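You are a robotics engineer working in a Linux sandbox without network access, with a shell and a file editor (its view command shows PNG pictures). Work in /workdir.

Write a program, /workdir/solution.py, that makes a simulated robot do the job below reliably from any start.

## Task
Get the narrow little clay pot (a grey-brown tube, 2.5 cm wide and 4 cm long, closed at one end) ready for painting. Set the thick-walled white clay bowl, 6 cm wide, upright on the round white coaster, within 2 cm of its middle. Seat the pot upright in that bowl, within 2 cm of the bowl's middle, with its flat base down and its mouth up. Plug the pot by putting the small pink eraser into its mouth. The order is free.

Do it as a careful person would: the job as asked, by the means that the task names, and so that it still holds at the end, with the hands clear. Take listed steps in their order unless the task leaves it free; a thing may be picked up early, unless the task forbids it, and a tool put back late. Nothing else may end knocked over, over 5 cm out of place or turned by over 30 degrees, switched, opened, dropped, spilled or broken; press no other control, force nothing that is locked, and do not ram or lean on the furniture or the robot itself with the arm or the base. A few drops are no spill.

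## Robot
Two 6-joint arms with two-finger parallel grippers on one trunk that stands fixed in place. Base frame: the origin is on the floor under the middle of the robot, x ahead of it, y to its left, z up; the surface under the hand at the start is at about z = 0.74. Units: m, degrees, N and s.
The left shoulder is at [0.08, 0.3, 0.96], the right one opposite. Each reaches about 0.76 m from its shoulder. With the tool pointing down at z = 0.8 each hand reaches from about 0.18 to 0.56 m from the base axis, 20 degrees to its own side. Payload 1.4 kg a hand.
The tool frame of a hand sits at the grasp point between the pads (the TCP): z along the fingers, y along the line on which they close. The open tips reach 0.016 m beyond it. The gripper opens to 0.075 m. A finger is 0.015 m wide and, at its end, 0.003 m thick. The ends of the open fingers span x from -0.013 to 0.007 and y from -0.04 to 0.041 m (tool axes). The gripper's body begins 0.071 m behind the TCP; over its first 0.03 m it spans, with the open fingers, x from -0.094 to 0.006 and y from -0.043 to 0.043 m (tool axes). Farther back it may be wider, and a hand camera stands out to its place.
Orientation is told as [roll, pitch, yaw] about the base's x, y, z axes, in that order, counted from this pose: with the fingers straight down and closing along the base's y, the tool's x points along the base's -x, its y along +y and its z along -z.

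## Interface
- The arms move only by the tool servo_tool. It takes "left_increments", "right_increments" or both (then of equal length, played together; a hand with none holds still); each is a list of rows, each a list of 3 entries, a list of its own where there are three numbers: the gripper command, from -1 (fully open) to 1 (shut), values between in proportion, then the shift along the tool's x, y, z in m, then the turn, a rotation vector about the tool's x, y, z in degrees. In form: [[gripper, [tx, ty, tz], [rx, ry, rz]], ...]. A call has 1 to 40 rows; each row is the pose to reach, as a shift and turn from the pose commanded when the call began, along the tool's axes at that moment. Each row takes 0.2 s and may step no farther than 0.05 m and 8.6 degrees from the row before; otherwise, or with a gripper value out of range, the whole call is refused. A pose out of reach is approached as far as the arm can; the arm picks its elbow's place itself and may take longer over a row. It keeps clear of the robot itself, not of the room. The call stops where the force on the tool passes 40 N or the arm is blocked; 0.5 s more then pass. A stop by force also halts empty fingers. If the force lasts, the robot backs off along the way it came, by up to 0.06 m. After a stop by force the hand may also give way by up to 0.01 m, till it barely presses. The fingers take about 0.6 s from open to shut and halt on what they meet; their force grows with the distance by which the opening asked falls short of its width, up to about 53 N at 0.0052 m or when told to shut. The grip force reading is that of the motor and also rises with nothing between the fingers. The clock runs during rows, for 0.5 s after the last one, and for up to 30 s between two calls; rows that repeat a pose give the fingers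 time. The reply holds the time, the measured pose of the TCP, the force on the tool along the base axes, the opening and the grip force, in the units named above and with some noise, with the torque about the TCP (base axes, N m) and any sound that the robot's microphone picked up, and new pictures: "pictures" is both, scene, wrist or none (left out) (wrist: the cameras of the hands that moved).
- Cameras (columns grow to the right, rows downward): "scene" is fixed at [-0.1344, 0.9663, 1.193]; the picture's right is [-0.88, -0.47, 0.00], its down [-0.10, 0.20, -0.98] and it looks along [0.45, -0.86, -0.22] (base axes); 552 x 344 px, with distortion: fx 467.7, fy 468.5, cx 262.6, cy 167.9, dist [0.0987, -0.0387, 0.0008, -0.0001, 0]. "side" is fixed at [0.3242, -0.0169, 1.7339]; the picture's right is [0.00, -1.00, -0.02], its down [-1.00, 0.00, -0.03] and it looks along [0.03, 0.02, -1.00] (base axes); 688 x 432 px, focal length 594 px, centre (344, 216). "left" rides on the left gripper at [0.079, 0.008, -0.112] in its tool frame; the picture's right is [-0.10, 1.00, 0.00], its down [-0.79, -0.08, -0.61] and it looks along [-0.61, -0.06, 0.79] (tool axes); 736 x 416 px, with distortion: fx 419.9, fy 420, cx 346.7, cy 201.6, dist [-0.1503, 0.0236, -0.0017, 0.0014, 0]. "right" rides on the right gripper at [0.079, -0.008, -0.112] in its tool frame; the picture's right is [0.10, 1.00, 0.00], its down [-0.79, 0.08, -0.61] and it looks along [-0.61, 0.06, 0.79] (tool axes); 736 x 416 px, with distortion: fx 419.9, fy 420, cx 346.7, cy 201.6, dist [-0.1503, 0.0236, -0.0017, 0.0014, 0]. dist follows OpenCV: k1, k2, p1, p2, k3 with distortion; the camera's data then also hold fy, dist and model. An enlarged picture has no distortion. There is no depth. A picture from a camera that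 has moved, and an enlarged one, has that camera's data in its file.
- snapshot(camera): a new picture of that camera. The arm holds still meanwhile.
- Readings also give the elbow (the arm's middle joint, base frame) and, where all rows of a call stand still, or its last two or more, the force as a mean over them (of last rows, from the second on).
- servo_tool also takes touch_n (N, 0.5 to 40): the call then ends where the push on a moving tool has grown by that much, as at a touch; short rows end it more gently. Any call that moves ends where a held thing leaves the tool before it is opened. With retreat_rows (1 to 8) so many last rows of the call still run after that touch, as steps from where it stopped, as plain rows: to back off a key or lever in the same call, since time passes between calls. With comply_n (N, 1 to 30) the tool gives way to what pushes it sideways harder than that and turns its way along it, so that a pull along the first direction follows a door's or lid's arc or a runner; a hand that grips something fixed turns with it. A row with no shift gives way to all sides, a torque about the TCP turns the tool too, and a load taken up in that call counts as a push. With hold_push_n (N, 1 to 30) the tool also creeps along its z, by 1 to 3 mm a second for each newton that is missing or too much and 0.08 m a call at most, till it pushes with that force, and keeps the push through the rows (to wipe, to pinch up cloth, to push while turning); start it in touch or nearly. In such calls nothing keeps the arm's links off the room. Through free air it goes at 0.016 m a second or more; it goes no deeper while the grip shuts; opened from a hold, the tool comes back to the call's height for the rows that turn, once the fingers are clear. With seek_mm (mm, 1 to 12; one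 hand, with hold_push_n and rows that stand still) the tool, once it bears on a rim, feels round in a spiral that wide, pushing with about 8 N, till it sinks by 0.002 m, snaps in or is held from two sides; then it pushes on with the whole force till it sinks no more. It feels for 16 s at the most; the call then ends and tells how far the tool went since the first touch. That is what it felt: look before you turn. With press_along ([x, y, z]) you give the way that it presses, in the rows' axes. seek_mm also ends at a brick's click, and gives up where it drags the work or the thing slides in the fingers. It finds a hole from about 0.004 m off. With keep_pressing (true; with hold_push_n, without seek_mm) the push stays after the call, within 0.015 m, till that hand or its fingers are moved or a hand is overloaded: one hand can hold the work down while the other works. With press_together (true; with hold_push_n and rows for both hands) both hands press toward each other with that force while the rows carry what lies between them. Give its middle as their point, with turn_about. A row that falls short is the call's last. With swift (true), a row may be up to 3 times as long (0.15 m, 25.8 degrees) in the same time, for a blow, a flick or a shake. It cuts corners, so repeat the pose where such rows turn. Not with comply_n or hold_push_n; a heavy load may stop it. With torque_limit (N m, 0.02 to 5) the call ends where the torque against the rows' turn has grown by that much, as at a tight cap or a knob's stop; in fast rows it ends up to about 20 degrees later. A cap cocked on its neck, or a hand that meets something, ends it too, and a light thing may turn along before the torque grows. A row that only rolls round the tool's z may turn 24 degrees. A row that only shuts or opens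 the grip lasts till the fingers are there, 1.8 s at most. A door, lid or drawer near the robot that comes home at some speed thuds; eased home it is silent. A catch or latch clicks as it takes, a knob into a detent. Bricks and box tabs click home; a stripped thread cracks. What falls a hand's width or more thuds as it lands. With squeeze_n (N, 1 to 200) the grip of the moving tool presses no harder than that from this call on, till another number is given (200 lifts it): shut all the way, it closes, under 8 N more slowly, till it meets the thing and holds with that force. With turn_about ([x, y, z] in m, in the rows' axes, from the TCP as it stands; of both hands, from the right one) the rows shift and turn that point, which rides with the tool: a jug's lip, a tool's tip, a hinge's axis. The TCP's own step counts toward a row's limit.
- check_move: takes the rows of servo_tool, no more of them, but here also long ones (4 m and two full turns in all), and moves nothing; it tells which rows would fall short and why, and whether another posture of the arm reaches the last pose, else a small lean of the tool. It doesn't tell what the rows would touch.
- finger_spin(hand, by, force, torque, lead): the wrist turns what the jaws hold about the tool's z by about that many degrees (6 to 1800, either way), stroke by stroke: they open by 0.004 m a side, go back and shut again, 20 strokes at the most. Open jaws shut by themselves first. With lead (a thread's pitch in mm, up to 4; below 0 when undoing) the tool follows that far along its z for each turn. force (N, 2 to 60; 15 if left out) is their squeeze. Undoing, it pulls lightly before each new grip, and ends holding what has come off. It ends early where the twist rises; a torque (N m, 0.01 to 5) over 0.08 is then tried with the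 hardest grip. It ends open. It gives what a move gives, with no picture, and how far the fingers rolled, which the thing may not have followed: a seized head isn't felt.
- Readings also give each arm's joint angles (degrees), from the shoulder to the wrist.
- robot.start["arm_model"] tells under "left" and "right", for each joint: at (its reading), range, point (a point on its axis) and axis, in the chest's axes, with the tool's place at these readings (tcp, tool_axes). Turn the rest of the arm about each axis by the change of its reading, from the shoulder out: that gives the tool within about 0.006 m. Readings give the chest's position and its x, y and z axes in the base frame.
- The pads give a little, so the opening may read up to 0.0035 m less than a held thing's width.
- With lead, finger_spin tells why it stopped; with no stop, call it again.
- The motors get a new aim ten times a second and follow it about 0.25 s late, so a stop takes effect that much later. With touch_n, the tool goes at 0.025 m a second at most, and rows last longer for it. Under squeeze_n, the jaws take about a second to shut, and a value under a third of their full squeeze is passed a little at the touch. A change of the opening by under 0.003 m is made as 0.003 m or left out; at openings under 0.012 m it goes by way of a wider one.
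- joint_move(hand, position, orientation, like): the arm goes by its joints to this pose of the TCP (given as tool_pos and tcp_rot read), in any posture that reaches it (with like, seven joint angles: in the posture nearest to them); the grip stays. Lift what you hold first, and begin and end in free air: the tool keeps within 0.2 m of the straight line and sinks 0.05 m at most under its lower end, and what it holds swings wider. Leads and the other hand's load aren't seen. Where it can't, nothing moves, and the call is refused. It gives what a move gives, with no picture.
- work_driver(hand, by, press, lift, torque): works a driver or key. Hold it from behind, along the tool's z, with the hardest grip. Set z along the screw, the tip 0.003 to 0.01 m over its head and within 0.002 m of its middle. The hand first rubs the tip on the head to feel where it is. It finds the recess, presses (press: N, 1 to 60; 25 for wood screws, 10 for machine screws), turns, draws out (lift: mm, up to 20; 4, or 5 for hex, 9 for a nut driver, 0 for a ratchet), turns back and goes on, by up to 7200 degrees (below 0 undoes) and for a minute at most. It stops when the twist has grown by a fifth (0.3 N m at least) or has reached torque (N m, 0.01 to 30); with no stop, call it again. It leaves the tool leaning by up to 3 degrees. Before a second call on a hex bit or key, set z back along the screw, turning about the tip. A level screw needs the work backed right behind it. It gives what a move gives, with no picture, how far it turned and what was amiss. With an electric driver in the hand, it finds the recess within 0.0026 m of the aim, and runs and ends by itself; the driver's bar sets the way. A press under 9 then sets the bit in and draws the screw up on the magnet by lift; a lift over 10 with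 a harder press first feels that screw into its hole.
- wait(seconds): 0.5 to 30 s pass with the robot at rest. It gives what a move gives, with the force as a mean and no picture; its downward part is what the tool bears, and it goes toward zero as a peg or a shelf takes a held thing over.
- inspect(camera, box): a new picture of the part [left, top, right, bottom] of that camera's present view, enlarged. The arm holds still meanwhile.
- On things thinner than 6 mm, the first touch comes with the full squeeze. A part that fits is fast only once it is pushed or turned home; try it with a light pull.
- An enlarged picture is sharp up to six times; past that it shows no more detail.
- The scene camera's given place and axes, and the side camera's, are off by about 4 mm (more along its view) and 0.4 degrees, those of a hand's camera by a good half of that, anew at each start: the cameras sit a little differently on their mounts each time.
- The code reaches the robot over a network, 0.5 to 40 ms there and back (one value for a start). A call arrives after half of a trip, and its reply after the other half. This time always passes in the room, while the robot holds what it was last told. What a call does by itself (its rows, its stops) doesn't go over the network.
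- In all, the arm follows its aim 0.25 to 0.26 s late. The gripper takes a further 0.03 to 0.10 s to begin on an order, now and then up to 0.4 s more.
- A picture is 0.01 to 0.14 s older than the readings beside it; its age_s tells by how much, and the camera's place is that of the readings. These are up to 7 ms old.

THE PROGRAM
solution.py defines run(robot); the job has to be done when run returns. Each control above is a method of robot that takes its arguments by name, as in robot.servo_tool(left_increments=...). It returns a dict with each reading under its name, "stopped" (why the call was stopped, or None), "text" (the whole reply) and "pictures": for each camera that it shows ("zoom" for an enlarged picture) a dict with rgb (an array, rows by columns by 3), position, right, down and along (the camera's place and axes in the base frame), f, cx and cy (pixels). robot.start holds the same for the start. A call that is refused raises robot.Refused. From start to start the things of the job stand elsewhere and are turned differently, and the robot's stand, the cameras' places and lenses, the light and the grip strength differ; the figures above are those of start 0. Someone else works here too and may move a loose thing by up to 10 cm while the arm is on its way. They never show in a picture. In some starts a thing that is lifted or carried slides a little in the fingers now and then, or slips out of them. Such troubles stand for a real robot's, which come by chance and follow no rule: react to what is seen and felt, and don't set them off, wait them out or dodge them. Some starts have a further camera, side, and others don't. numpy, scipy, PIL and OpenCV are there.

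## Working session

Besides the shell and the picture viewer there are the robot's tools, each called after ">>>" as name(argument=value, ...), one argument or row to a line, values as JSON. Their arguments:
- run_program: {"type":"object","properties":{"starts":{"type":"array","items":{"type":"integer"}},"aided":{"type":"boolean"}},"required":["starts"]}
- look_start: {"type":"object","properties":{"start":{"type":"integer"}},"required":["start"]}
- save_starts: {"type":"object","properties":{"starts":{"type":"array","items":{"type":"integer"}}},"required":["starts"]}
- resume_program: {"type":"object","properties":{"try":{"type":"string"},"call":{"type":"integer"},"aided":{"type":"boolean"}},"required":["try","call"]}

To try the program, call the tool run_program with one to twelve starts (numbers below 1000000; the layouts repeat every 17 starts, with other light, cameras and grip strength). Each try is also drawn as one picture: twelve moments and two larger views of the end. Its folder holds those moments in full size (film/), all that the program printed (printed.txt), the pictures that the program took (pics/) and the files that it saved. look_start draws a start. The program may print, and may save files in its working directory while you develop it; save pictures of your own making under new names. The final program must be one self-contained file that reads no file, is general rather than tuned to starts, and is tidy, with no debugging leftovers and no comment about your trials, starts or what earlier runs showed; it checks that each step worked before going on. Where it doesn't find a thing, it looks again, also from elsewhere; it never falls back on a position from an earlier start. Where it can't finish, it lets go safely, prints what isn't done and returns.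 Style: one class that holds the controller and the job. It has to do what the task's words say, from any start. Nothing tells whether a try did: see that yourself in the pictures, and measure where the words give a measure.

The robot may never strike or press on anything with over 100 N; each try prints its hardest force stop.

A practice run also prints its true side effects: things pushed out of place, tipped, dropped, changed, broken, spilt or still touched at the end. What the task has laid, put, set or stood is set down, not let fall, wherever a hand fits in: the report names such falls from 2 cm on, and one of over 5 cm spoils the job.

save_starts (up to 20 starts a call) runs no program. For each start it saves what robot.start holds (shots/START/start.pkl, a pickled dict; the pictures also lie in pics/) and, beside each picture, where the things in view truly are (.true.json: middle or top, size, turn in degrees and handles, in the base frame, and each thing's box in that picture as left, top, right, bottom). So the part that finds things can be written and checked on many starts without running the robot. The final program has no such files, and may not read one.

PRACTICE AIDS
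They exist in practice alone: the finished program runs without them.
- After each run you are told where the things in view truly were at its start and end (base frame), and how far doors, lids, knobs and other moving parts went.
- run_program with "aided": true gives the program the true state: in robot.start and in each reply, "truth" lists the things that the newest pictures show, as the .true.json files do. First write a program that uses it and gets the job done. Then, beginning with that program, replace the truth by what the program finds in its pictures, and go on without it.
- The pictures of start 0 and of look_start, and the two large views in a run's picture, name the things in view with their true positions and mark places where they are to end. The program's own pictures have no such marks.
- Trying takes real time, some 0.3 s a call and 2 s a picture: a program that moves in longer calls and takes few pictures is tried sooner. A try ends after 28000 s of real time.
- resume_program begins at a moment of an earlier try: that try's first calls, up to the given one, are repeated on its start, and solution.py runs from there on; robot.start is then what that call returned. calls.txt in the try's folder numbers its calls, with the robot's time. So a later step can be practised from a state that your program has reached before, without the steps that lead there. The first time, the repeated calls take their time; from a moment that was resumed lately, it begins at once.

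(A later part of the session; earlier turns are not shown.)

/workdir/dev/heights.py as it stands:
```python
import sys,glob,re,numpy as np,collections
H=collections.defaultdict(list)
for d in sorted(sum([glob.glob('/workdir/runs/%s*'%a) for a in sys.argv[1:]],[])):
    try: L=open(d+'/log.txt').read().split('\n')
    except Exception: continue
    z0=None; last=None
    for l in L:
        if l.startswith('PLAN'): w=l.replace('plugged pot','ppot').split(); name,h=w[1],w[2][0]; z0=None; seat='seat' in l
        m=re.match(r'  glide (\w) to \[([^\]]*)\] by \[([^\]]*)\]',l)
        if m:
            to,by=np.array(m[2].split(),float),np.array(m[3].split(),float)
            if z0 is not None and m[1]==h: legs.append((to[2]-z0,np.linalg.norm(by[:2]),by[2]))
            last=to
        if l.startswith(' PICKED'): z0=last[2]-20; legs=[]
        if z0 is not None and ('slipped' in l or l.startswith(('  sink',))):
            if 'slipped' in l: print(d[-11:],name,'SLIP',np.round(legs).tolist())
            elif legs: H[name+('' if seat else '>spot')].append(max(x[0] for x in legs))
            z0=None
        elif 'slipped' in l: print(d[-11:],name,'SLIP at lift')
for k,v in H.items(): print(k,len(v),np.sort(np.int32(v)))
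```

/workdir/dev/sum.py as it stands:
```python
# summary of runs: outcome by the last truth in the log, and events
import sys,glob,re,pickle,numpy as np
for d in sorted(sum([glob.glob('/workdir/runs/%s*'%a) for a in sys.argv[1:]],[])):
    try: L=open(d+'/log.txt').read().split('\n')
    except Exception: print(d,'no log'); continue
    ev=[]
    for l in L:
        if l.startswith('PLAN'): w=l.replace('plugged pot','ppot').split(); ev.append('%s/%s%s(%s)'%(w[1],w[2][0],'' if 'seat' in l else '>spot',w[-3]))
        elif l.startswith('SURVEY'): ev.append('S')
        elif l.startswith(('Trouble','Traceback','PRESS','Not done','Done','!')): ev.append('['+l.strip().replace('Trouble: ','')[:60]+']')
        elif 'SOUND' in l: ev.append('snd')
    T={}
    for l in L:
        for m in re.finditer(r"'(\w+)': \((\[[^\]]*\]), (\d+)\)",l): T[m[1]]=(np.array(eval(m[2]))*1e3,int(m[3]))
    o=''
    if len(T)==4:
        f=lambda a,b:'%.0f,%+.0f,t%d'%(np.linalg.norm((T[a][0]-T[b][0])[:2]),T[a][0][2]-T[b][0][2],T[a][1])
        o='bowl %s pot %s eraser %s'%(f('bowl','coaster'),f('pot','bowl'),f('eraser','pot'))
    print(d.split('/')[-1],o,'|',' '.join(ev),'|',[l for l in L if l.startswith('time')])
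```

```bash
cd /workdir && python dev/sum.py 032 | cut -c1-400; python dev/heights.py 032; echo; grep -B26 -A6 "did not get near" runs/032_start56/log.txt | cut -c1-210; echo; grep -B24 -A8 "did not stay" runs/032_start63/log.txt | cut -c1-210
```

```text
032_start56 bowl 1,+13,t1 pot 1,+21,t1 eraser 1,+14,t2 | S pot/l>spot(0.00) eraser/l(0.58) [the left hand did not get near its goal] S pot/l>spot(0.43) eraser/l(0.49) bowl/l(-0.06) ppot/l(1.07) [Done.] | ['time 986 cpu 158 mem 358']
032_start57 bowl 2,+13,t0 pot 0,+21,t3 eraser 1,+11,t2 | S pot/l>spot(0.85) eraser/l(0.77) bowl/l(0.64) [the bowl slipped from the fingers] S bowl/l(0.63) ppot/l(1.21) [Done.] | ['time 841 cpu 129 mem 355']
032_start58 bowl 3,+13,t0 pot 0,+21,t2 eraser 1,+12,t3 | S eraser/r(0.87) bowl/r(1.07) ppot/r(1.18) ppot/r(1.22) [Done.] | ['time 695 cpu 95 mem 319']
032_start59 bowl 1,+13,t0 pot 1,+21,t3 eraser 1,+16,t4 | S pot/l>spot(0.44) pot/l>spot(0.71) eraser/l(1.14) bowl/l(1.23) ppot/l(1.23) ppot/r(1.20) [Done.] | ['time 938 cpu 147 mem 322']
032_start60 bowl 3,+13,t0 pot 1,+21,t2 eraser 0,+10,t1 | S eraser/l>spot(0.75) eraser/r(0.92) bowl/r(-0.09) ppot/r(0.03) ppot/r(1.15) ppot/r(1.18) [Done.] | ['time 880 cpu 127 mem 314']
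032_start61 bowl 0,+13,t0 pot 2,+21,t6 eraser 1,+13,t6 | S eraser/l(1.21) bowl/l(1.19) ppot/l>spot(0.39) ppot/l(1.26) [Done.] | ['time 642 cpu 95 mem 315']
032_start62 bowl 1,+13,t0 pot 1,+21,t1 eraser 0,+10,t1 | S pot/l>spot(0.31) eraser/l>spot(0.49) eraser/l(1.03) bowl/l(0.56) ppot/l(1.17) ppot/r(1.15) [Done.] | ['time 856 cpu 117 mem 313']
032_start63 bowl 1,+13,t0 pot 1,+20,t4 eraser 1,+12,t3 | S pot/l>spot(0.41) [the pot did not stay in place] S eraser/l(0.88) eraser/l(1.23) bowl/l(1.21) [the bowl slipped from the fingers] S bowl/l(1.20) ppot/l(1.25) ppot/l(1.23) [Done.] | ['time 1113 cpu 206 mem 383']
032_start64 bowl 3,+13,t0 pot 0,+21,t1 eraser 0,+14,t2 | S pot/r>spot(0.42) [the pot slipped from the fingers] S pot/l>spot(0.57) [the pot slipped from the fingers] S pot/l>spot(0.69) eraser/l(0.95) bowl/l(1.16) [the bowl slipped from the fingers] S bowl/r(1.21) ppot/l(1.21) ppot/r(1.20) [Done.] | ['time 1274 cpu 274 mem 407']
032_start65 bowl 2,+13,t0 pot 0,+21,t3 eraser 1,+12,t2 | S pot/l>spot(0.83) eraser/l(0.98) bowl/l(1.05) ppot/l(1.18) ppot/l(1.16) [Done.] | ['time 778 cpu 112 mem 315']
032_start66 bowl 2,+13,t0 pot 1,+21,t2 eraser 1,+16,t2 | S pot/r>spot(0.28) pot/r>spot(0.85) eraser/l(0.78) bowl/l(0.34) [the bowl slipped from the fingers] S bowl/r(0.04) ppot/r(1.21) [Done.] | ['time 967 cpu 159 mem 376']
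032_start67 bowl 2,+13,t0 pot 1,+21,t2 eraser 1,+12,t1 | S pot/l>spot(0.31) eraser/l>spot(0.87) eraser/l(1.10) bowl/l(1.04) ppot/l(1.19) ppot/r(1.15) [Done.] | ['time 920 cpu 128 mem 318']
032_start57 bowl SLIP [[24.0, 0.0, 5.0], [30.0, 219.0, 7.0]]
032_start63 bowl SLIP at lift
032_start64 pot SLIP at lift
032_start64 pot SLIP [[39.0, 0.0, 20.0], [39.0, 316.0, 4.0]]
032_start64 bowl SLIP [[29.0, 0.0, 10.0], [30.0, 130.0, 2.0]]
032_start66 bowl SLIP [[27.0, 0.0, 10.0], [30.0, 239.0, 7.0]]
pot>spot 12 [ 32  35  36  39  39  43  43  44  46  47  50 129]
eraser 14 [24 62 62 62 62 62 63 63 63 63 63 63 64 64]
bowl 12 [24 29 29 29 29 30 30 30 30 32 32 48]
ppot 21 [29 30 30 30 31 31 31 32 32 47 47 47 47 48 48 48 48 48 48 49 49]
eraser>spot 3 [22 22 27]
ppot>spot 1 [43]

  glide l to [607.8 183.   43.6] by [  2.7   3.3 -28.7] miss [-0.2 -0.2  1.5] 0.2 F [-6.8  2.5  1.1] w 31.5  
  settle l by [  2.7   3.3 -28.7] miss [-0.2 -0.2  1.5] 0.2 calls 1
   look l [-0.  -0.   0.1] 0.1 
    fit#12 eraser share 0.94 n 73 moved [ 0.1  0.1 -0.3] turned 0.1 tilt 0.1 base [613.2 186.1  -0.3]
  glide l to [607.9 183.   25.5] by [  0.4   0.3 -19.8] miss [-0.7  0.2  3. ] 0.3 F [-0.3  0.6  1.7] w 31.5  
  settle l by [  0.4   0.3 -19.8] miss [-0.6 -0.1 -1.6] 0.5 calls 2
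   look l [-0.1  0.2 -0.3] 0.0 
    fit#13 eraser share 0.93 n 73 moved [ 0.2  0.1 -0.4] turned 0.0 tilt 0.0 base [613.3 186.1  -0.4]
  fingers l 0.0 -> 15.0 force 16.4 
  glide l to [606.6 183.   43. ] by [ 0.  0. 20.] miss [-0.5 -0.1 -1.1] 0.1 F [ 0.   0.3 -2.1] w 15.0  
 PICKED
   look l [0.1 0.1 0.1] 0.0 {'eraser': ([0.598, 0.194, 0.772], 0)}
    fit#14 eraser share 0.93 n 40 moved [ 1.4  0.6 -1.1] turned 3.3 tilt 3.2 base [614.6 187.4  17.5]
  dest pot [637.1 104.1 771.2] score 0.62 z [0.55, -0.19, -0.82] free 8.5
  glide l to [606.2 183.   51.9] by [ 0.  0. 10.] miss [-0.9  0.5 -1.4] 0.0 F [-1.4 -0.1 -2.4] w 15.0  
  glide l to [628.2 107.2  86.6] by [ 22.8 -76.3  36.1] miss [ 1.   1.6 -0.3] 0.3 F [ 7.1 -2.  -0.2] w 15.0  
  outlook (array([502.7, -87.9, 941.3]), array([ 0.3,  0.5, -0.8]))
  glide r to [502.7 -87.9 201.3] by [173.3 251.4 -39.7] miss [ 0.3 -1.8 -0.9] 0.3 F [-3.2 -0.4 -0.6] w 75.0  
   look l [-0.2  0.8 -0.2] 0.2 r [-0.4  0.1  0.2] 0.1 {'eraser': ([0.622, 0.116, 0.816], 1)}
    fit#15 eraser share 0.83 n 76 moved [-2.7  1.9  1. ] turned 2.3 tilt 5.4 base [635.5 108.5  62.8]
    fit#17 pot share 0.76 n 285 moved [-0.1 -0.1  0.3] turned 0.5 tilt 0.5 base [637.3 104.1   0.3]
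  glide l to [632.1 104.9  68.2] by [  3.3  -4.8 -18. ] miss [-8.5  4.1 -2.7] 0.2 F [-11.   5.   0.] w 15.0  
  settle l by [  3.3  -4.8 -18. ] miss [-0.9  0.8  4.6] 1.0 calls 7
   look l [-6.3  2.  -1.3] 0.0 r [ 0.  -0.2  0.2] 0.0 {'eraser': ([0.615, 0.115, 0.8], 5)}
    fit#19 eraser share 0.83 n 81 moved [-1.2  0.4 -0.3] turned 0.8 tilt 0.1 base [628.4 107.3  47.3]
    fit#21 pot share 0.81 n 260 moved [ 0.4 -0.1  0.3] turned 0.5 tilt 0.5 base [637.7 104.1   0.3]
Trouble: the left hand did not get near its goal
  glide r to [ 330. -340.  240.] by [-173.2 -251.3   39. ] miss [-0.9  2.9  1. ] 0.4 F [2.5 0.2 1. ] w 75.0  
   look l [-4.5  1.5 -0.2] 0.1 {'pot': ([0.625, 0.112, 0.761], 0), 'eraser': ([0.615, 0.114, 0.793], 4)}
    fit#23 eraser share 0.93 n 44 moved [ 0.2 -0.  -0.7] turned 0.1 tilt 0.5 base [629.4 105.9  39.3]
  dest None [585.  -1. 740.] score 0.97 z [0.51, -0.29, -0.81] free 8.3
  glide l to [625.5 106.4  81.4] by [ 0.   0.  17.3] miss [-1.3  0.8 13.4] 2.0 F [-14.3   5.2  -1. ] w 15.0  
  glide l to [579.5   1.1  81.4] by [ -44.7 -106.   -13.4] miss [ 1.1 22.2  1.7] 3.4 F [-13.5  11.2   2.8] w 15.0  

  settle l by [  0.4  -1.9 -18.4] miss [0.1 0.4 1.8] 0.2 calls 2
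   look l [ 0.2  0.  -0.2] 0.0 
    fit#2 pot share 0.81 n 114 moved [-0.1  0.6  0.1] turned 1.2 tilt 88.8 base [470.5 -12.5  12.1]
  fingers l 0.0 -> 23.4 force 15.8 
  glide l to [471.7  16.9  43. ] by [ 0.  0. 20.] miss [ 0.2  1.2 -0. ] 0.2 F [-1.  -0.5 -2.5] w 22.4  
 PICKED
   look l [-0.2 -0.2 -0.2] 0.0 {'pot': ([0.465, 0.004, 0.761], 61)}
    fit#3 pot share 0.73 n 112 moved [-2.3  2.2 -0.8] turned 1.3 tilt 89.9 base [468.6  -9.3  31.4]
  dest None [545. 259. 740.] score 0.55 z [0.17, 0.5, -0.85] free 12.9
  glide l to [471.8  17.9  62.8] by [ 0.  0. 20.] miss [ 0.   0.7 -1.5] 0.2 F [-0.5 -0.6 -2.4] w 22.4  
  glide l to [545.9 254.   62.8] by [ 74.1 235.4   1.5] miss [-0.8 -3.8  0.3] 0.5 F [-5.4  2.6  1.3] w 22.4  
  glide l to [545.9 254.   51.3] by [  0.8   3.8 -11.8] miss [-2.9 -2.2 -1.9] 0.5 F [-5.   1.9  0.4] w 22.4  
  outlook None
   look l [ 0.6 -1.1 -2.7] 0.5 r [ 0.1 -0.6 -0.2] 0.1 {'pot': ([0.546, 0.262, 0.771], 14)}
    fit#4 pot share 0.70 n 111 moved [-0.1 -1.2 -0.9] turned 1.6 tilt 16.4 base [542.1 253.8  16.6]
  settle l by [ 2.9  5.2 -9.5] miss [ 0.6 -0.3  1.6] 0.3 calls 1
   look l [ 0.1 -0.   0.1] 0.1 r [ 0.1 -0.1 -0. ] 0.0 {'pot': ([0.549, 0.267, 0.764], 14)}
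    fit#6 pot share 0.68 n 110 moved [-0.   0.7 -1.1] turned 1.3 tilt 15.3 base [545.8 259.7   7.6]
  sink 2.6 [ 1.  -0.3  4.5] [0.6 0.5 3.5] [0.7 0.3 3. ] [1.3 0.7 2.6]
  fingers l 40.6 -> 40.6 force 0.1 
  glide l to [547.9 255.2  82.9] by [ 0.  0. 45.] miss [-0.6  0.8 -0.3] 0.1 F [ 0.4  0.3 -2.2] w 40.6  
   look l [-0.1  0.7 -0.1] 0.2 r [ 0.  -0.1 -0. ] 0.0 {'pot': ([0.55, 0.263, 0.761], 0)}
    fit#8 pot share 0.25 n 108 moved [ 1.1  2.4 -0.4] turned 2.9 tilt 2.9 base [545.8 260.4  -0.4]
    fit#10 pot share 0.34 n 108 moved [ 3.9  4.3 -0.3] turned 6.6 tilt 6.6 base [547.6 261.3   2.8]
Trouble: the pot did not stay in place
  glide l to [547.2 256.8 127.5] by [ 0.  0. 45.] miss [0.2 0.2 0.6] 0.2 F [-0.8  0.3 -1.5] w 40.6  
   find bowl True | 0.59-0.08 n744 [447 239 749] t1 | 0.34-0.21 n747 [700 340 750] t0 | 0.27-0.26 n699 [ 476 -341  756] t0
   find coaster True | 0.62-0.04 n948 [439  64 743] t1 | 0.25-0.20 n803 [445 244 742] t1 | 0.29-0.24 n896 [660 306 743] t0
   find pot True | 0.65-0.10 n893 [550 269 761] t1 | 0.36-0.19 n442 [453 242 751] t90 | 0.32-0.19 n446 [453 242 751] t90
   plug top None
   find eraser True | 0.75-0.10 n407 [582 174 751] t1 | 0.48-0.23 n413 [587 174 746] t90 | 0.44-0.23 n447 [514 159 746] t90
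SURVEY {'bowl': array([447.4, 239.5, 749.6]), 'coaster': array([439.4,  64.8, 743.4]), 'pot': array([550. , 269.6, 761.6]), 'eraser': array([582.3, 174.3, 751.8])} seats {'left': array([ 5.9,  0.9, -1.8]), 'rig
PLAN eraser left lean 40 z [0.42, 0.5, -0.76] -> seat v 0.88 t 130
```

```bash
cd /workdir; ls; wc -l src/*; cat dev/build.sh; cut -c1-220 runs/032_start56/log.txt | head -220
```

```text
__pycache__
dev
pics
runs
shots
solution.py
src
src_015
src_016
src_020
src_023
src_025
src_031
start0
view
   519 src/a_base.py
   157 src/b_relief.py
   290 src/c_things.py
    72 src/d_head.py
   293 src/e_see.py
   310 src/f_move.py
   319 src/g_job.py
  1960 total
cd /workdir; cat src/[a-z]_*.py > solution.py; [ "$1" = final ] || cat dev/footer.py >> solution.py; python -m py_compile solution.py && wc -l solution.py
   find bowl True | 0.61-0.04 n778 [566 124 749] t1 | 0.30-0.22 n706 [802 226 749] t0 | 0.35-0.40 n756 [822 438 750] t1
   find coaster True | 0.46-0.15 n851 [592 -74 743] t0 | 0.22-0.20 n827 [570 129 743] t1 | 0.21-0.20 n768 [576 128 743] t0
   find pot True | 0.60-0.13 n852 [ 570 -122  759] t0 | 0.40-0.28 n908 [ 570 -123  759] t178 | 0.27-0.19 n598 [575 115 751] t90
   find eraser True | 0.60-0.13 n421 [613 186 752] t1 | 0.46-0.17 n450 [619 186 746] t90 | 0.52-0.25 n292 [822 456 747] t90
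SURVEY {'bowl': array([566.6, 124.5, 749.9]), 'coaster': array([592.1, -74.3, 743.4]), 'pot': array([ 570.7, -122.9,  759.8]), 'eraser': array([613.2, 186.2, 752. ])} seats {'left': array([-0.9, -0.3,  3.7]), 'right': ar
PLAN pot left lean 55 z [0.28, -0.77, -0.57] -> (array([639., 107., 760.]), array([0., 0., 1.])) v 0.00 t 24
  glide r to [ 330. -340.  240.] by [-197.9  -59.2  -23.8] miss [ 1.4 -0.4  2. ] 0.5 F [4.1 0.2 1.9] w 75.0  
  fingers l 40.6 -> 41.1 force 0.0 
  glide l to [ 566.9 -112.3   80.4] by [  35.7 -379.3 -190.3] miss [0. 1. 3.] 0.2 F [-2.7  1.8  1.8] w 41.1  
   look l [-3.2  2.1  0.5] 0.2 {'bowl': ([0.554, 0.132, 0.751], 0), 'coaster': ([0.58, -0.068, 0.744], 0), 'pot': ([0.559, -0.116, 0.76], 0), 'eraser': ([0.599, 0.194, 0.753], 0)}
    fit#0 pot share 0.87 n 77 moved [-0.1  0.1 -0.2] turned 0.3 tilt 0.3 base [ 570.7 -122.8   -0.2]
  glide l to [ 566.7 -112.1   53.4] by [  3.   -3.  -30.5] miss [ 1.1 -0.1  2.2] 0.4 F [-6.8  5.   1. ] w 41.1  
  settle l by [  3.   -3.  -30.5] miss [ 1.1 -0.1  2.2] 0.4 calls 1
   look l [-0.8  0.1  0.2] 0.0 
    fit#1 pot share 0.77 n 122 moved [ 0.2 -1.  -0.4] turned 0.2 tilt 0.2 base [ 570.8 -123.8   -0.4]
  glide l to [ 566.9 -113.2   35.3] by [ -0.2  -1.1 -20.6] miss [1.8 0.6 3.9] 0.5 F [-12.8   7.4   4.2] w 41.1  
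  settle l by [ -0.2  -1.1 -20.6] miss [1.3 0.3 2. ] 1.1 calls 5
   look l [-0.4 -0.1  0.1] 0.0 
    fit#2 pot share 0.76 n 118 moved [ 0.1 -0.4 -0.3] turned 0.2 tilt 0.2 base [ 570.9 -124.2   -0.3]
  settle l by [-0.8 -0.6 -2.1] miss [0.4 0.5 1.8] 0.5 calls 2
   look l [-0.2 -0.1  0.1] 0.0 
    fit#3 pot share 0.75 n 118 moved [ 0.3 -0.5 -0.2] turned 0.2 tilt 0.2 base [ 571.2 -124.7   -0.2]
  fingers l 0.0 -> 24.6 force 16.4 
  glide l to [ 565.9 -112.3   54.8] by [ 0.  0. 20.] miss [-1.7  0.9 -8.1] 0.8 F [-0.2 -0.5 -2. ] w 24.6  
 PICKED
   look l [-0.2 -0.1  0.1] 0.1 {'pot': ([0.557, -0.115, 0.772], 1)}
    fit#4 pot share 0.86 n 89 moved [ 0.1  0.6 -0.1] turned 1.0 tilt 0.1 base [ 568.6 -123.5   11.6]
  dest None [639. 107. 740.] score 0.96 z [0.71, -0.27, -0.65] free 20.7
  glide l to [ 564.  -111.5   81.9] by [ 0.  0. 35.] miss [-0.9 -0.4 -4.2] 0.2 F [ 4.3 -2.8 -1.6] w 24.6  
  glide l to [629.9 110.2  81.9] by [ 66.8 222.1   4.2] miss [-1.   1.3 -3.9] 0.6 F [ 5.6 -1.8 -1.8] w 24.6  
  glide l to [629.9 110.2  58.3] by [  1.   -1.3 -19.7] miss [0.  0.8 0.1] 0.4 F [-2.8  0.1  1.7] w 24.6  
  outlook (array([549.5, -85.7, 889. ]), array([ 0.2,  0.5, -0.8]))
  glide r to [549.5 -85.7 149. ] by [219.5 254.9 -93. ] miss [-1.5 -2.8  1.1] 0.5 F [-6.6 -3.1 -0.6] w 75.0  
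   look l [-1.4 -1.6  0.8] 0.4 r [ 0.6 -4.7 -0.2] 0.6 {'pot': ([0.626, 0.113, 0.784], 6)}
    fit#5 pot share 0.79 n 163 moved [0.3 0.3 0.8] turned 0.7 tilt 5.2 base [637.4 106.2  23.3]
  glide l to [629.7 109.8  40.5] by [  1.6   0.8 -18.3] miss [-1.  -0.3  1.9] 0.1 F [-3.1  0.8  2.9] w 24.6  
  settle l by [  1.6   0.8 -18.3] miss [-1.  -0.3  1.9] 0.1 calls 1
   look l [-0.3 -0.2  0. ] 0.1 r [-0.1 -0.3  0.2] 0.1 {'pot': ([0.626, 0.113, 0.768], 6)}
    fit#7 pot share 0.81 n 188 moved [-0.  -0.2 -0.1] turned 0.3 tilt 5.7 base [637.6 106.3   6.9]
  sink -0.5 [-1.1 -0.5  3.2] [-0.3 -0.6  1.5] [-0.3  0.4 -0.5]
  fingers l 40.6 -> 40.5 force 0.1 
  glide l to [629.8 110.4  81.6] by [ 0.  0. 45.] miss [-0.8 -0.6 -0.9] 0.0 F [-1.4  0.4 -1.9] w 40.5  
   look l [-0.  -0.1  0.1] 0.1 r [ 0. -0.  0.] 0.0 {'pot': ([0.624, 0.112, 0.761], 0)}
    fit#9 pot share 0.77 n 268 moved [-1.8 -2.8  0.2] turned 0.8 tilt 0.8 base [637.3 104.5   0.2]
 PUT
PLAN eraser left lean 35 z [0.51, 0.29, -0.81] -> seat v 0.58 t 108
  glide r to [ 330. -340.  240.] by [-219.1 -247.4   89.5] miss [0.1 0.9 0.8] 0.4 F [2.9 0.3 0.5] w 75.0  
  fingers l 32.0 -> 31.5 force 0.0 
  glide l to [607.9 183.2  70.6] by [-22.2  74.2 -11.6] miss [-0.5 -2.   1.8] 0.5 F [-4.5  1.1  1.3] w 31.5  
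   look l [-2.2 -1.6 -0.1] 0.2 
    fit#11 eraser share 0.96 n 73 moved [-0.2 -0.2 -0.2] turned 0.1 tilt 0.1 base [613.  186.   -0.2]
  glide l to [607.8 183.   43.6] by [  2.7   3.3 -28.7] miss [-0.2 -0.2  1.5] 0.2 F [-6.8  2.5  1.1] w 31.5  
  settle l by [  2.7   3.3 -28.7] miss [-0.2 -0.2  1.5] 0.2 calls 1
   look l [-0.  -0.   0.1] 0.1 
    fit#12 eraser share 0.94 n 73 moved [ 0.1  0.1 -0.3] turned 0.1 tilt 0.1 base [613.2 186.1  -0.3]
  glide l to [607.9 183.   25.5] by [  0.4   0.3 -19.8] miss [-0.7  0.2  3. ] 0.3 F [-0.3  0.6  1.7] w 31.5  
  settle l by [  0.4   0.3 -19.8] miss [-0.6 -0.1 -1.6] 0.5 calls 2
   look l [-0.1  0.2 -0.3] 0.0 
    fit#13 eraser share 0.93 n 73 moved [ 0.2  0.1 -0.4] turned 0.0 tilt 0.0 base [613.3 186.1  -0.4]
  fingers l 0.0 -> 15.0 force 16.4 
  glide l to [606.6 183.   43. ] by [ 0.  0. 20.] miss [-0.5 -0.1 -1.1] 0.1 F [ 0.   0.3 -2.1] w 15.0  
 PICKED
   look l [0.1 0.1 0.1] 0.0 {'eraser': ([0.598, 0.194, 0.772], 0)}
    fit#14 eraser share 0.93 n 40 moved [ 1.4  0.6 -1.1] turned 3.3 tilt 3.2 base [614.6 187.4  17.5]
  dest pot [637.1 104.1 771.2] score 0.62 z [0.55, -0.19, -0.82] free 8.5
  glide l to [606.2 183.   51.9] by [ 0.  0. 10.] miss [-0.9  0.5 -1.4] 0.0 F [-1.4 -0.1 -2.4] w 15.0  
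  glide l to [628.2 107.2  86.6] by [ 22.8 -76.3  36.1] miss [ 1.   1.6 -0.3] 0.3 F [ 7.1 -2.  -0.2] w 15.0  
  outlook (array([502.7, -87.9, 941.3]), array([ 0.3,  0.5, -0.8]))
  glide r to [502.7 -87.9 201.3] by [173.3 251.4 -39.7] miss [ 0.3 -1.8 -0.9] 0.3 F [-3.2 -0.4 -0.6] w 75.0  
   look l [-0.2  0.8 -0.2] 0.2 r [-0.4  0.1  0.2] 0.1 {'eraser': ([0.622, 0.116, 0.816], 1)}
    fit#15 eraser share 0.83 n 76 moved [-2.7  1.9  1. ] turned 2.3 tilt 5.4 base [635.5 108.5  62.8]
    fit#17 pot share 0.76 n 285 moved [-0.1 -0.1  0.3] turned 0.5 tilt 0.5 base [637.3 104.1   0.3]
  glide l to [632.1 104.9  68.2] by [  3.3  -4.8 -18. ] miss [-8.5  4.1 -2.7] 0.2 F [-11.   5.   0.] w 15.0  
  settle l by [  3.3  -4.8 -18. ] miss [-0.9  0.8  4.6] 1.0 calls 7
   look l [-6.3  2.  -1.3] 0.0 r [ 0.  -0.2  0.2] 0.0 {'eraser': ([0.615, 0.115, 0.8], 5)}
    fit#19 eraser share 0.83 n 81 moved [-1.2  0.4 -0.3] turned 0.8 tilt 0.1 base [628.4 107.3  47.3]
    fit#21 pot share 0.81 n 260 moved [ 0.4 -0.1  0.3] turned 0.5 tilt 0.5 base [637.7 104.1   0.3]
Trouble: the left hand did not get near its goal
  glide r to [ 330. -340.  240.] by [-173.2 -251.3   39. ] miss [-0.9  2.9  1. ] 0.4 F [2.5 0.2 1. ] w 75.0  
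   look l [-4.5  1.5 -0.2] 0.1 {'pot': ([0.625, 0.112, 0.761], 0), 'eraser': ([0.615, 0.114, 0.793], 4)}
    fit#23 eraser share 0.93 n 44 moved [ 0.2 -0.  -0.7] turned 0.1 tilt 0.5 base [629.4 105.9  39.3]
  dest None [585.  -1. 740.] score 0.97 z [0.51, -0.29, -0.81] free 8.3
  glide l to [625.5 106.4  81.4] by [ 0.   0.  17.3] miss [-1.3  0.8 13.4] 2.0 F [-14.3   5.2  -1. ] w 15.0  
  glide l to [579.5   1.1  81.4] by [ -44.7 -106.   -13.4] miss [ 1.1 22.2  1.7] 3.4 F [-13.5  11.2   2.8] w 15.0  
  glide l to [579.5   1.1  46.4] by [ -1.1 -22.2 -36.7] miss [-8.8  8.  -3.7] 2.2 F [-10.7   6.4   2.1] w 15.0  
  outlook (array([ 477.7, -184.4,  889. ]), array([ 0.3,  0.5, -0.8]))
  glide r to [ 477.7 -184.4  149. ] by [148.8 152.8 -92. ] miss [ 0.8 -1.6  0.3] 0.6 F [-3.8 -0.7  0.6] w 75.0  
   look l [0.3 1.1 0.4] 0.2 r [-0.1 -0.   0.6] 0.3 {'bowl': ([0.553, 0.124, 0.751], 0), 'coaster': ([0.581, -0.068, 0.744], 0), 'pot': ([0.624, 0.111, 0.761], 0), 'eraser': ([0.568, 0.013, 0.773], 4)}
    fit#24 eraser share 0.85 n 84 moved [0.8 0.7 1.9] turned 5.2 tilt 8.9 base [581.4   5.3  20.1]
  glide l to [578.3   0.7  27.6] by [  3.6  -6.3 -15. ] miss [-2.4  1.4 -2.6] 0.7 F [-7.2  4.1  1.9] w 15.0  
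  settle l by [  3.6  -6.3 -15. ] miss [ 0.4 -0.2  0.1] 0.4 calls 2
   look l [ 0.3 -0.1 -0.3] 0.1 r [ 0. -0.  0.] 0.0 {'eraser': ([0.573, 0.006, 0.757], 4)}
    fit#26 eraser share 0.90 n 75 moved [ 0.  -0.8 -0.1] turned 0.8 tilt 9.9 base [585.8  -2.5   4.9]
  sink -0.9 [ 1.5 -1.4  2.1] [ 1.1  0.4 -0.9]
  fingers l 32.0 -> 31.8 force 0.1 
  glide l to [579.8   1.   68.9] by [ 0.  0. 45.] miss [-0.8 -0.3 -4.4] 0.1 F [-0.6  0.5 -1.2] w 31.8  
   look l [ 0.1 -0.1 -0.1] 0.1 r [0.  0.  0.1] 0.0 {'coaster': ([0.58, -0.068, 0.744], 0), 'eraser': ([0.573, 0.005, 0.753], 0)}
    fit#28 eraser share 0.96 n 146 moved [ 0.  -0.9 -0.1] turned 0.4 tilt 0.4 base [585.   -2.   -0.1]
 PUT
   find bowl True | 0.56-0.07 n773 [565 117 749] t1 | 0.28-0.15 n777 [549 263 756] t0 | 0.28-0.16 n741 [ 602 -458  757] t0
   find coaster True | 0.50-0.03 n888 [591 -74 743] t0 | 0.20-0.20 n683 [557 115 743] t0 | 0.19-0.20 n811 [563 119 743] t0
   find pot True | 0.63-0.07 n939 [637 103 760] t1 | 0.52-0.22 n1005 [638 102 759] t178 | 0.46-0.22 n643 [590 274 752] t90
   plug top None
   find eraser True | 0.78-0.10 n393 [585  -2 751] t0 | 0.47-0.23 n332 [823 460 747] t90 | 0.44-0.23 n291 [822 457 747] t90
SURVEY {'bowl': array([565.5, 117.5, 749.9]), 'coaster': array([591.8, -74.6, 743.4]), 'pot': array([637.5, 103.4, 760.6]), 'eraser': array([585.3,  -2.1, 751.7])} seats {'left': array([-0.8, -0.1,  3.7]), 'right': array
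PLAN pot left lean 50 z [0.67, 0.38, -0.64] -> (array([639., 199., 760.]), array([0., 0., 1.])) v 0.43 t 222
  glide r to [ 330. -340.  240.] by [-192.   -65.2  -16.7] miss [ 1.3 -0.3  2. ] 0.3 F [3.5 0.5 0.7] w 75.0  
  fingers l 40.6 -> 42.0 force 0.0 
  glide l to [628.1  98.2  82.1] by [ 109.6 -176.  -178.7] miss [ 0.7 -1.7 -2.1] 0.5 F [0.  0.4 1.1] w 42.0  
   look l [0.4 1.9 0.6] 0.2 
    fit#30 pot share 0.71 n 113 moved [-0.5 -0.6  0.2] turned 0.4 tilt 0.4 base [637.1 102.8   0.2]
  glide l to [627.6  97.4  54.7] by [ -1.6  -1.  -26. ] miss [ 0.3 -2.  -0.7] 0.4 F [-12.7   7.7   1.9] w 42.0  
  settle l by [ -1.6  -1.  -26. ] miss [ 0.3 -2.  -0.7] 0.4 calls 1
   look l [-0.   0.5  0.5] 0.1 
    fit#31 pot share 0.81 n 120 moved [ 1.1  0.6 -0.2] turned 0.3 tilt 0.3 base [638.1 103.3  -0.2]
  glide l to [628.8  98.   36.4] by [  0.9   2.1 -18.1] miss [-1.3 -0.2 -1.4] 0.4 F [-1.6  0.8  1.5] w 42.0  
  settle l by [  0.9   2.1 -18.1] miss [ 0.6 -0.4  0.3] 0.4 calls 3
   look l [ 0.1 -0.3  0.5] 0.1 
    fit#32 pot share 0.83 n 119 moved [ 0.8  0.8 -0.4] turned 0.3 tilt 0.3 base [639.  104.1  -0.4]
  fingers l 0.0 -> 24.6 force 17.1 
  glide l to [631.1  96.1  60.2] by [ 0.  0. 20.] miss [-0.2 -0.9 -4.6] 0.4 F [ 2.5 -0.8 -3.9] w 24.6  
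 PICKED
   look l [-0.   0.3 -0.4] 0.0 {'pot': ([0.626, 0.108, 0.776], 1)}
    fit#33 pot share 0.84 n 94 moved [ 0.8  0.4 -0.5] turned 1.1 tilt 1.1 base [641.2 101.5  14. ]
  dest None [639. 199. 740.] score 1.09 z [0.74, -0.13, -0.66] free 26.2
  glide l to [630.9  95.5  90.2] by [ 0.  0. 35.] miss [ 0.4 -1.  -3.9] 0.0 F [ 9.8 -4.6 -2.5] w 24.6  
  glide l to [628.1 201.1  90.2] by [ -3.2 106.6   3.9] miss [-0.3 -0.1 -1.9] 0.4 F [ 8.7 -2.1 -2.5] w 24.6  
  glide l to [628.1 201.1  63.4] by [  0.3   0.1 -24.9] miss [-0.4 -0.3 -1.5] 0.4 F [-0.1 -0.6  1.4] w 24.6  
  outlook (array([513.8, -24.6, 913.2]), array([ 0.3,  0.5, -0.8]))
  glide r to [513.8 -24.6 173.2] by [183.6 316.3 -68.7] miss [ 1.9 -3.  -0.2] 0.3 F [-3.  -2.  -0.5] w 75.0  
   look l [ 0.8 -0.5  0.1] 0.2 r [-0.   0.1 -0. ] 0.1 {'pot': ([0.622, 0.206, 0.782], 2)}
    fit#34 pot share 0.72 n 167 moved [-2.   0.8  1. ] turned 1.6 tilt 2.0 base [636.3 199.4  21.2]
  glide l to [630.9 200.1  44.8] by [  2.7  -0.4 -16.8] miss [-1.1 -0.3 -2.5] 0.5 F [-3.   0.5  1.1] w 24.3  
  settle l by [  2.7  -0.4 -16.8] miss [-1.1 -0.3 -2.5] 0.5 calls 1
   look l [0.5 0.2 0.2] 0.1 r [-0.  -0.1  0. ] 0.0 {'pot': ([0.624, 0.206, 0.764], 2)}
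    fit#36 pot share 0.80 n 165 moved [-0.4  0.2  0.7] turned 0.5 tilt 2.2 base [637.8 199.    2.7]
  sink -0.6 [-0.8 -0.1 -0.6]
  fingers l 40.6 -> 40.5 force 0.0 
  glide l to [631.3 199.8  85.7] by [ 0.  0. 45.] miss [-0.2 -1.6 -0.3] 0.2 F [-1.3  0.6 -1.9] w 40.5  
   look l [ 0.   0.3 -0.2] 0.1 r [-0.  0.  0.] 0.0 {'pot': ([0.624, 0.206, 0.761], 0)}
    fit#38 pot share 0.74 n 260 moved [ 0.1 -0.8  0.1] turned 0.8 tilt 0.8 base [639.3 198.4   0.1]
 PUT
PLAN eraser left lean 40 z [0.64, -0.11, -0.76] -> seat v 0.49 t 302
  glide r to [ 330. -340.  240.] by [-185.7 -312.9   67. ] miss [2.  0.6 1.7] 0.9 F [ 1.  -0.1 -0.8] w 75.0  
  fingers l 32.0 -> 31.5 force 0.1 
  glide l to [578.8  -1.   69.8] by [ -52.7 -198.6  -16.7] miss [-1.  -2.2 -0.3] 0.3 F [-5.6  4.4 -0.1] w 31.5  
   look l [0.2 0.7 0.1] 0.1 
    fit#40 eraser share 0.95 n 75 moved [-0.4 -0.  -0.2] turned 0.1 tilt 0.1 base [584.9  -2.1  -0.2]
  glide l to [578.4  -0.9  43.1] by [  0.5   1.6 -26.5] miss [-0.4 -0.6  0.6] 0.1 F [-1.4  0.3  1.8] w 31.5  
  settle l by [  0.5   1.6 -26.5] miss [-0.4 -0.6  0.6] 0.1 calls 1
   look l [-0.2 -0.4  0.2] 0.1 
    fit#41 eraser share 0.94 n 74 moved [ 0.   0.1 -0.2] turned 0.1 tilt 0.1 base [584.9  -2.   -0.2]
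  glide l to [578.5  -0.8  25. ] by [  0.6   1.1 -18.8] miss [-0.4 -0.5  0.4] 0.0 F [-3.2  1.8  2.7] w 31.5  
  settle l by [  0.6   1.1 -18.8] miss [-0.4 -0.5  0.4] 0.0 calls 1
   look l [-0.2 -0.3  0.3] 0.0 
    fit#42 eraser share 0.94 n 73 moved [ 0.3  0.1 -0.3] turned 0.0 tilt 0.0 base [585.3  -1.9  -0.3]
  fingers l 0.0 -> 15.0 force 15.7 
  glide l to [578.9  -2.1  45.4] by [ 0.  0. 20.] miss [ 1.9 -0.7  0.6] 0.6 F [ 1.4 -1.5 -3. ] w 15.0  
 PICKED
   look l [-0.   0.3  0.1] 0.1 {'coaster': ([0.58, -0.07, 0.744], 0), 'pot': ([0.625, 0.205, 0.761], 0), 'eraser': ([0.576, 0.004, 0.773], 1)}
    fit#43 eraser share 0.91 n 49 moved [ 2.8  0.3 -1.2] turned 2.5 tilt 3.1 base [590.5  -3.6  19.3]
  dest pot [638.9 198.2 771.1] score 1.11 z [0.61, -0.1, -0.78] free 11.2
  glide l to [630.4 198.7  89.3] by [ 49.5 201.2  43.2] miss [ 1.   1.1 -2.3] 0.5 F [ 1.4 -0.7 -3.1] w 15.0  
  outlook (array([513.6, -25.3, 953.3]), array([ 0.3,  0.5, -0.8]))
  glide r to [513.6 -25.3 213.3] by [181.4 314.2 -29. ] miss [-0.3 -1.4  0.1] 0.4 F [-5.4 -3.7 -1.3] w 75.0  
   look l [ 0.4 -0.6 -0.9] 0.3 r [0.3 0.4 0.3] 0.1 {'eraser': ([0.623, 0.205, 0.814], 2)}
    fit#44 eraser share 0.66 n 88 moved [-2.3 -0.4  0.7] turned 0.7 tilt 1.8 base [638.6 198.3  59.9]
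    fit#46 pot share 0.66 n 274 moved [ 0.3 -0.3  0. ] turned 0.6 tilt 0.6 base [639.5 197.9   0. ]
  glide l to [633.  199.1  70.6] by [  1.1  -0.  -15.7] miss [-1.2 -0.3 -1.1] 0.3 F [-3.2 -0.5  1.4] w 15.0  
  settle l by [  1.1  -0.  -15.7] miss [-0.5 -0.1  0. ] 0.6 calls 2
   look l [ 0.1 -0.3 -0.4] 0.1 r [0.1 0.2 0.1] 0.0 {'eraser': ([0.624, 0.204, 0.798], 3)}
    fit#48 eraser share 0.69 n 88 moved [-0.7  0.3  0.5] turned 2.4 tilt 2.8 base [638.5 197.8  44.1]
    fit#50 pot share 0.74 n 256 moved [-0.  -0.   0.1] turned 0.8 tilt 0.8 base [639.6 197.9   0.1]
  sink 1.0 [ 1.4 -0.5 11. ] [ 0.3 -0.4  9.6] [-0.8  0.1  7.2] [0.8 0.4 5.2] [-0.1 -0.8  3.8] [-0.4 -0.1  0.8] [-0.7 -0.3  1. ]
  fingers l 32.0 -> 31.8 force 0.1 
  glide l to [633.3 197.6 103.5] by [ 0.  0. 45.] miss [ 0.6 -0.9 -3.2] 0.2 F [-0.4  0.2 -1.7] w 31.8  
   look l [-0.   0.4 -0.2] 0.1 r [0.  0.1 0.1] 0.0 {'pot': ([0.624, 0.205, 0.761], 1), 'eraser': ([0.624, 0.205, 0.775], 2)}
    fit#52 pot share 0.74 n 187 moved [-0.7  0.4 -0.1] turned 1.8 tilt 1.8 base [639.2 198.5  -0.1]
   plug top 43.3
 PUT
PLAN bowl left lean 45 z [0.55, 0.45, -0.7] -> seat v -0.06 t 359
  glide r to [ 330. -340.  240.] by [-184.2 -314.9   26.1] miss [1.4 2.2 1.3] 0.3 F [ 0.9 -0.5  0. ] w 75.0  
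  fingers l 73.2 -> 73.8 force 0.0 
  glide l to [560.  113.   63.6] by [-75.4 -84.  -37.4] miss [-0.9  0.4 -3.1] 0.4 F [-2.5  1.9  2.2] w 73.8  
   look l [0.5 2.7 1. ] 0.1 
    fit#54 bowl share 0.65 n 88 moved [ 0.  -0.6 -0.1] turned 0.3 tilt 0.3 base [565.5 116.9  -0.1]
  glide l to [560.  112.4  36.5] by [  0.5  -3.7 -24.9] miss [-0.4  0.7 -0.6] 0.4 F [-5.3  3.5  0.8] w 73.8  
  settle l by [  0.5  -3.7 -24.9] miss [-0.4  0.7 -0.6] 0.4 calls 1
   look l [0.8 0.4 0.1] 0.1 
    fit#55 bowl share 0.74 n 85 moved [ 1.   0.2 -0. ] turned 0.2 tilt 0.2 base [566.4 117.   -0. ]
  glide l to [561.  112.6  18.7] by [  0.5  -1.  -17.4] miss [ 0.2 -0.3  1.2] 0.1 F [-5.   4.2  2.9] w 73.8  
  settle l by [  0.5  -1.  -17.4] miss [ 0.2 -0.3  1.2] 0.1 calls 1
   look l [ 0.4 -0.2  0.1] 0.1 {'pot': ([0.624, 0.205, 0.761], 0), 'eraser': ([0.624, 0.205, 0.775], 1)}
    fit#56 bowl share 0.86 n 66 moved [ 0.3 -0.7 -0.3] turned 0.3 tilt 0.3 base [566.7 116.4  -0.3]
  fingers l 0.0 -> 57.6 force 17.1 
  glide l to [561.8 111.4  40.1] by [ 0.  0. 20.] miss [-1.   0.7 -2.8] 0.3 F [-0.9  0.5 -1.9] w 57.6  
 PICKED
   look l [-0.  -0.1 -0. ] 0.0 {'bowl': ([0.553, 0.122, 0.768], 0)}
    fit#57 bowl share 0.74 n 61 moved [ 0.3 -0.7 -0.4] turned 0.9 tilt 1.4 base [566.3 115.6  16.5]
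  dest coaster [591.8 -74.5 746.4] score 0.84 z [0.62, -0.35, -0.7] free 5.0
  glide l to [560.8 112.   52.3] by [ 0.  0. 15.] miss [-0.   0.3 -3.1] 0.3 F [ 1.9 -0.7 -2.5] w 57.6  
  glide l to [586.1 -70.5  52.3] by [  25.4 -182.8    3.1] miss [-0.3  0.7  1. ] 0.5 F [-2.1  1.7  0.6] w 57.6  
  glide l to [586.1 -70.5  50. ] by [ 0.3 -0.7 -3.3] miss [0.3 0.8 1.6] 0.5 F [-3.2  1.7  0.7] w 57.6  
  outlook (array([ 495.2, -263.8,  896.4]), array([ 0.3,  0.5, -0.8]))
  glide r to [ 495.2 -263.8  156.4] by [164.1  74.3 -85. ] miss [-0.5 -1.4 -0.2] 0.5 F [-2.6 -0.1 -0.5] w 75.0  
   look l [0.2 0.8 0.1] 0.1 r [ 0.3  0.1 -0.1] 0.2 {'bowl': ([0.582, -0.064, 0.782], 1)}
    fit#58 bowl share 0.76 n 123 moved [-0.1  0.9  1. ] turned 0.2 tilt 0.3 base [592.1 -72.1  31.9]
    fit#60 coaster share 0.66 n 201 moved [-0.2 -1.6  0. ] turned 0.1 tilt 0.1 base [591.6 -76.1   0. ]
  glide l to [586.  -73.   31.2] by [ -0.5  -4.1 -20.3] miss [-1.6  1.3 -2.3] 0.7 F [-10.4   8.7   2.5] w 57.6  
  settle l by [ -0.5  -4.1 -20.3] miss [-0.4  0.5 -1. ] 0.3 calls 2
   look l [ 0.1  0.3 -0.1] 0.2 r [0.2 0.1 0. ] 0.1 {'bowl': ([0.581, -0.067, 0.76], 1)}
    fit#62 bowl share 0.76 n 123 moved [-0.2  0.5 -0.4] turned 0.2 tilt 0.5 base [591.1 -74.8  10. ]
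    fit#64 coaster share 0.56 n 140 moved [ 0.1 -0.6  0.1] turned 0.1 tilt 0.1 base [591.7 -76.8   0.1]
  sink 0.7 [-0.8  1.   1. ] [-0.3  0.2  0.7]
  fingers l 73.2 -> 73.5 force 0.0 
  glide l to [586.  -73.4  71.4] by [ 0.  0. 45.] miss [ 0.6 -1.  -1.5] 0.4 F [ 1.9 -1.7 -2.7] w 73.5  
   look l [-0.1  0.3  0. ] 0.1 r [-0.  -0.1  0.1] 0.0 {'bowl': ([0.582, -0.069, 0.757], 1), 'coaster': ([0.581, -0.07, 0.744], 0)}
    fit#66 bowl share 0.74 n 191 moved [ 1.   1.2 -0.2] turned 1.4 tilt 1.4 base [592.7 -75.8   6.3]
    fit#68 coaster share 0.49 n 82 moved [ 0.5 -0.3 -0.2] turned 0.2 tilt 0.2 base [592.3 -77.1  -0.2]
 PUT
```

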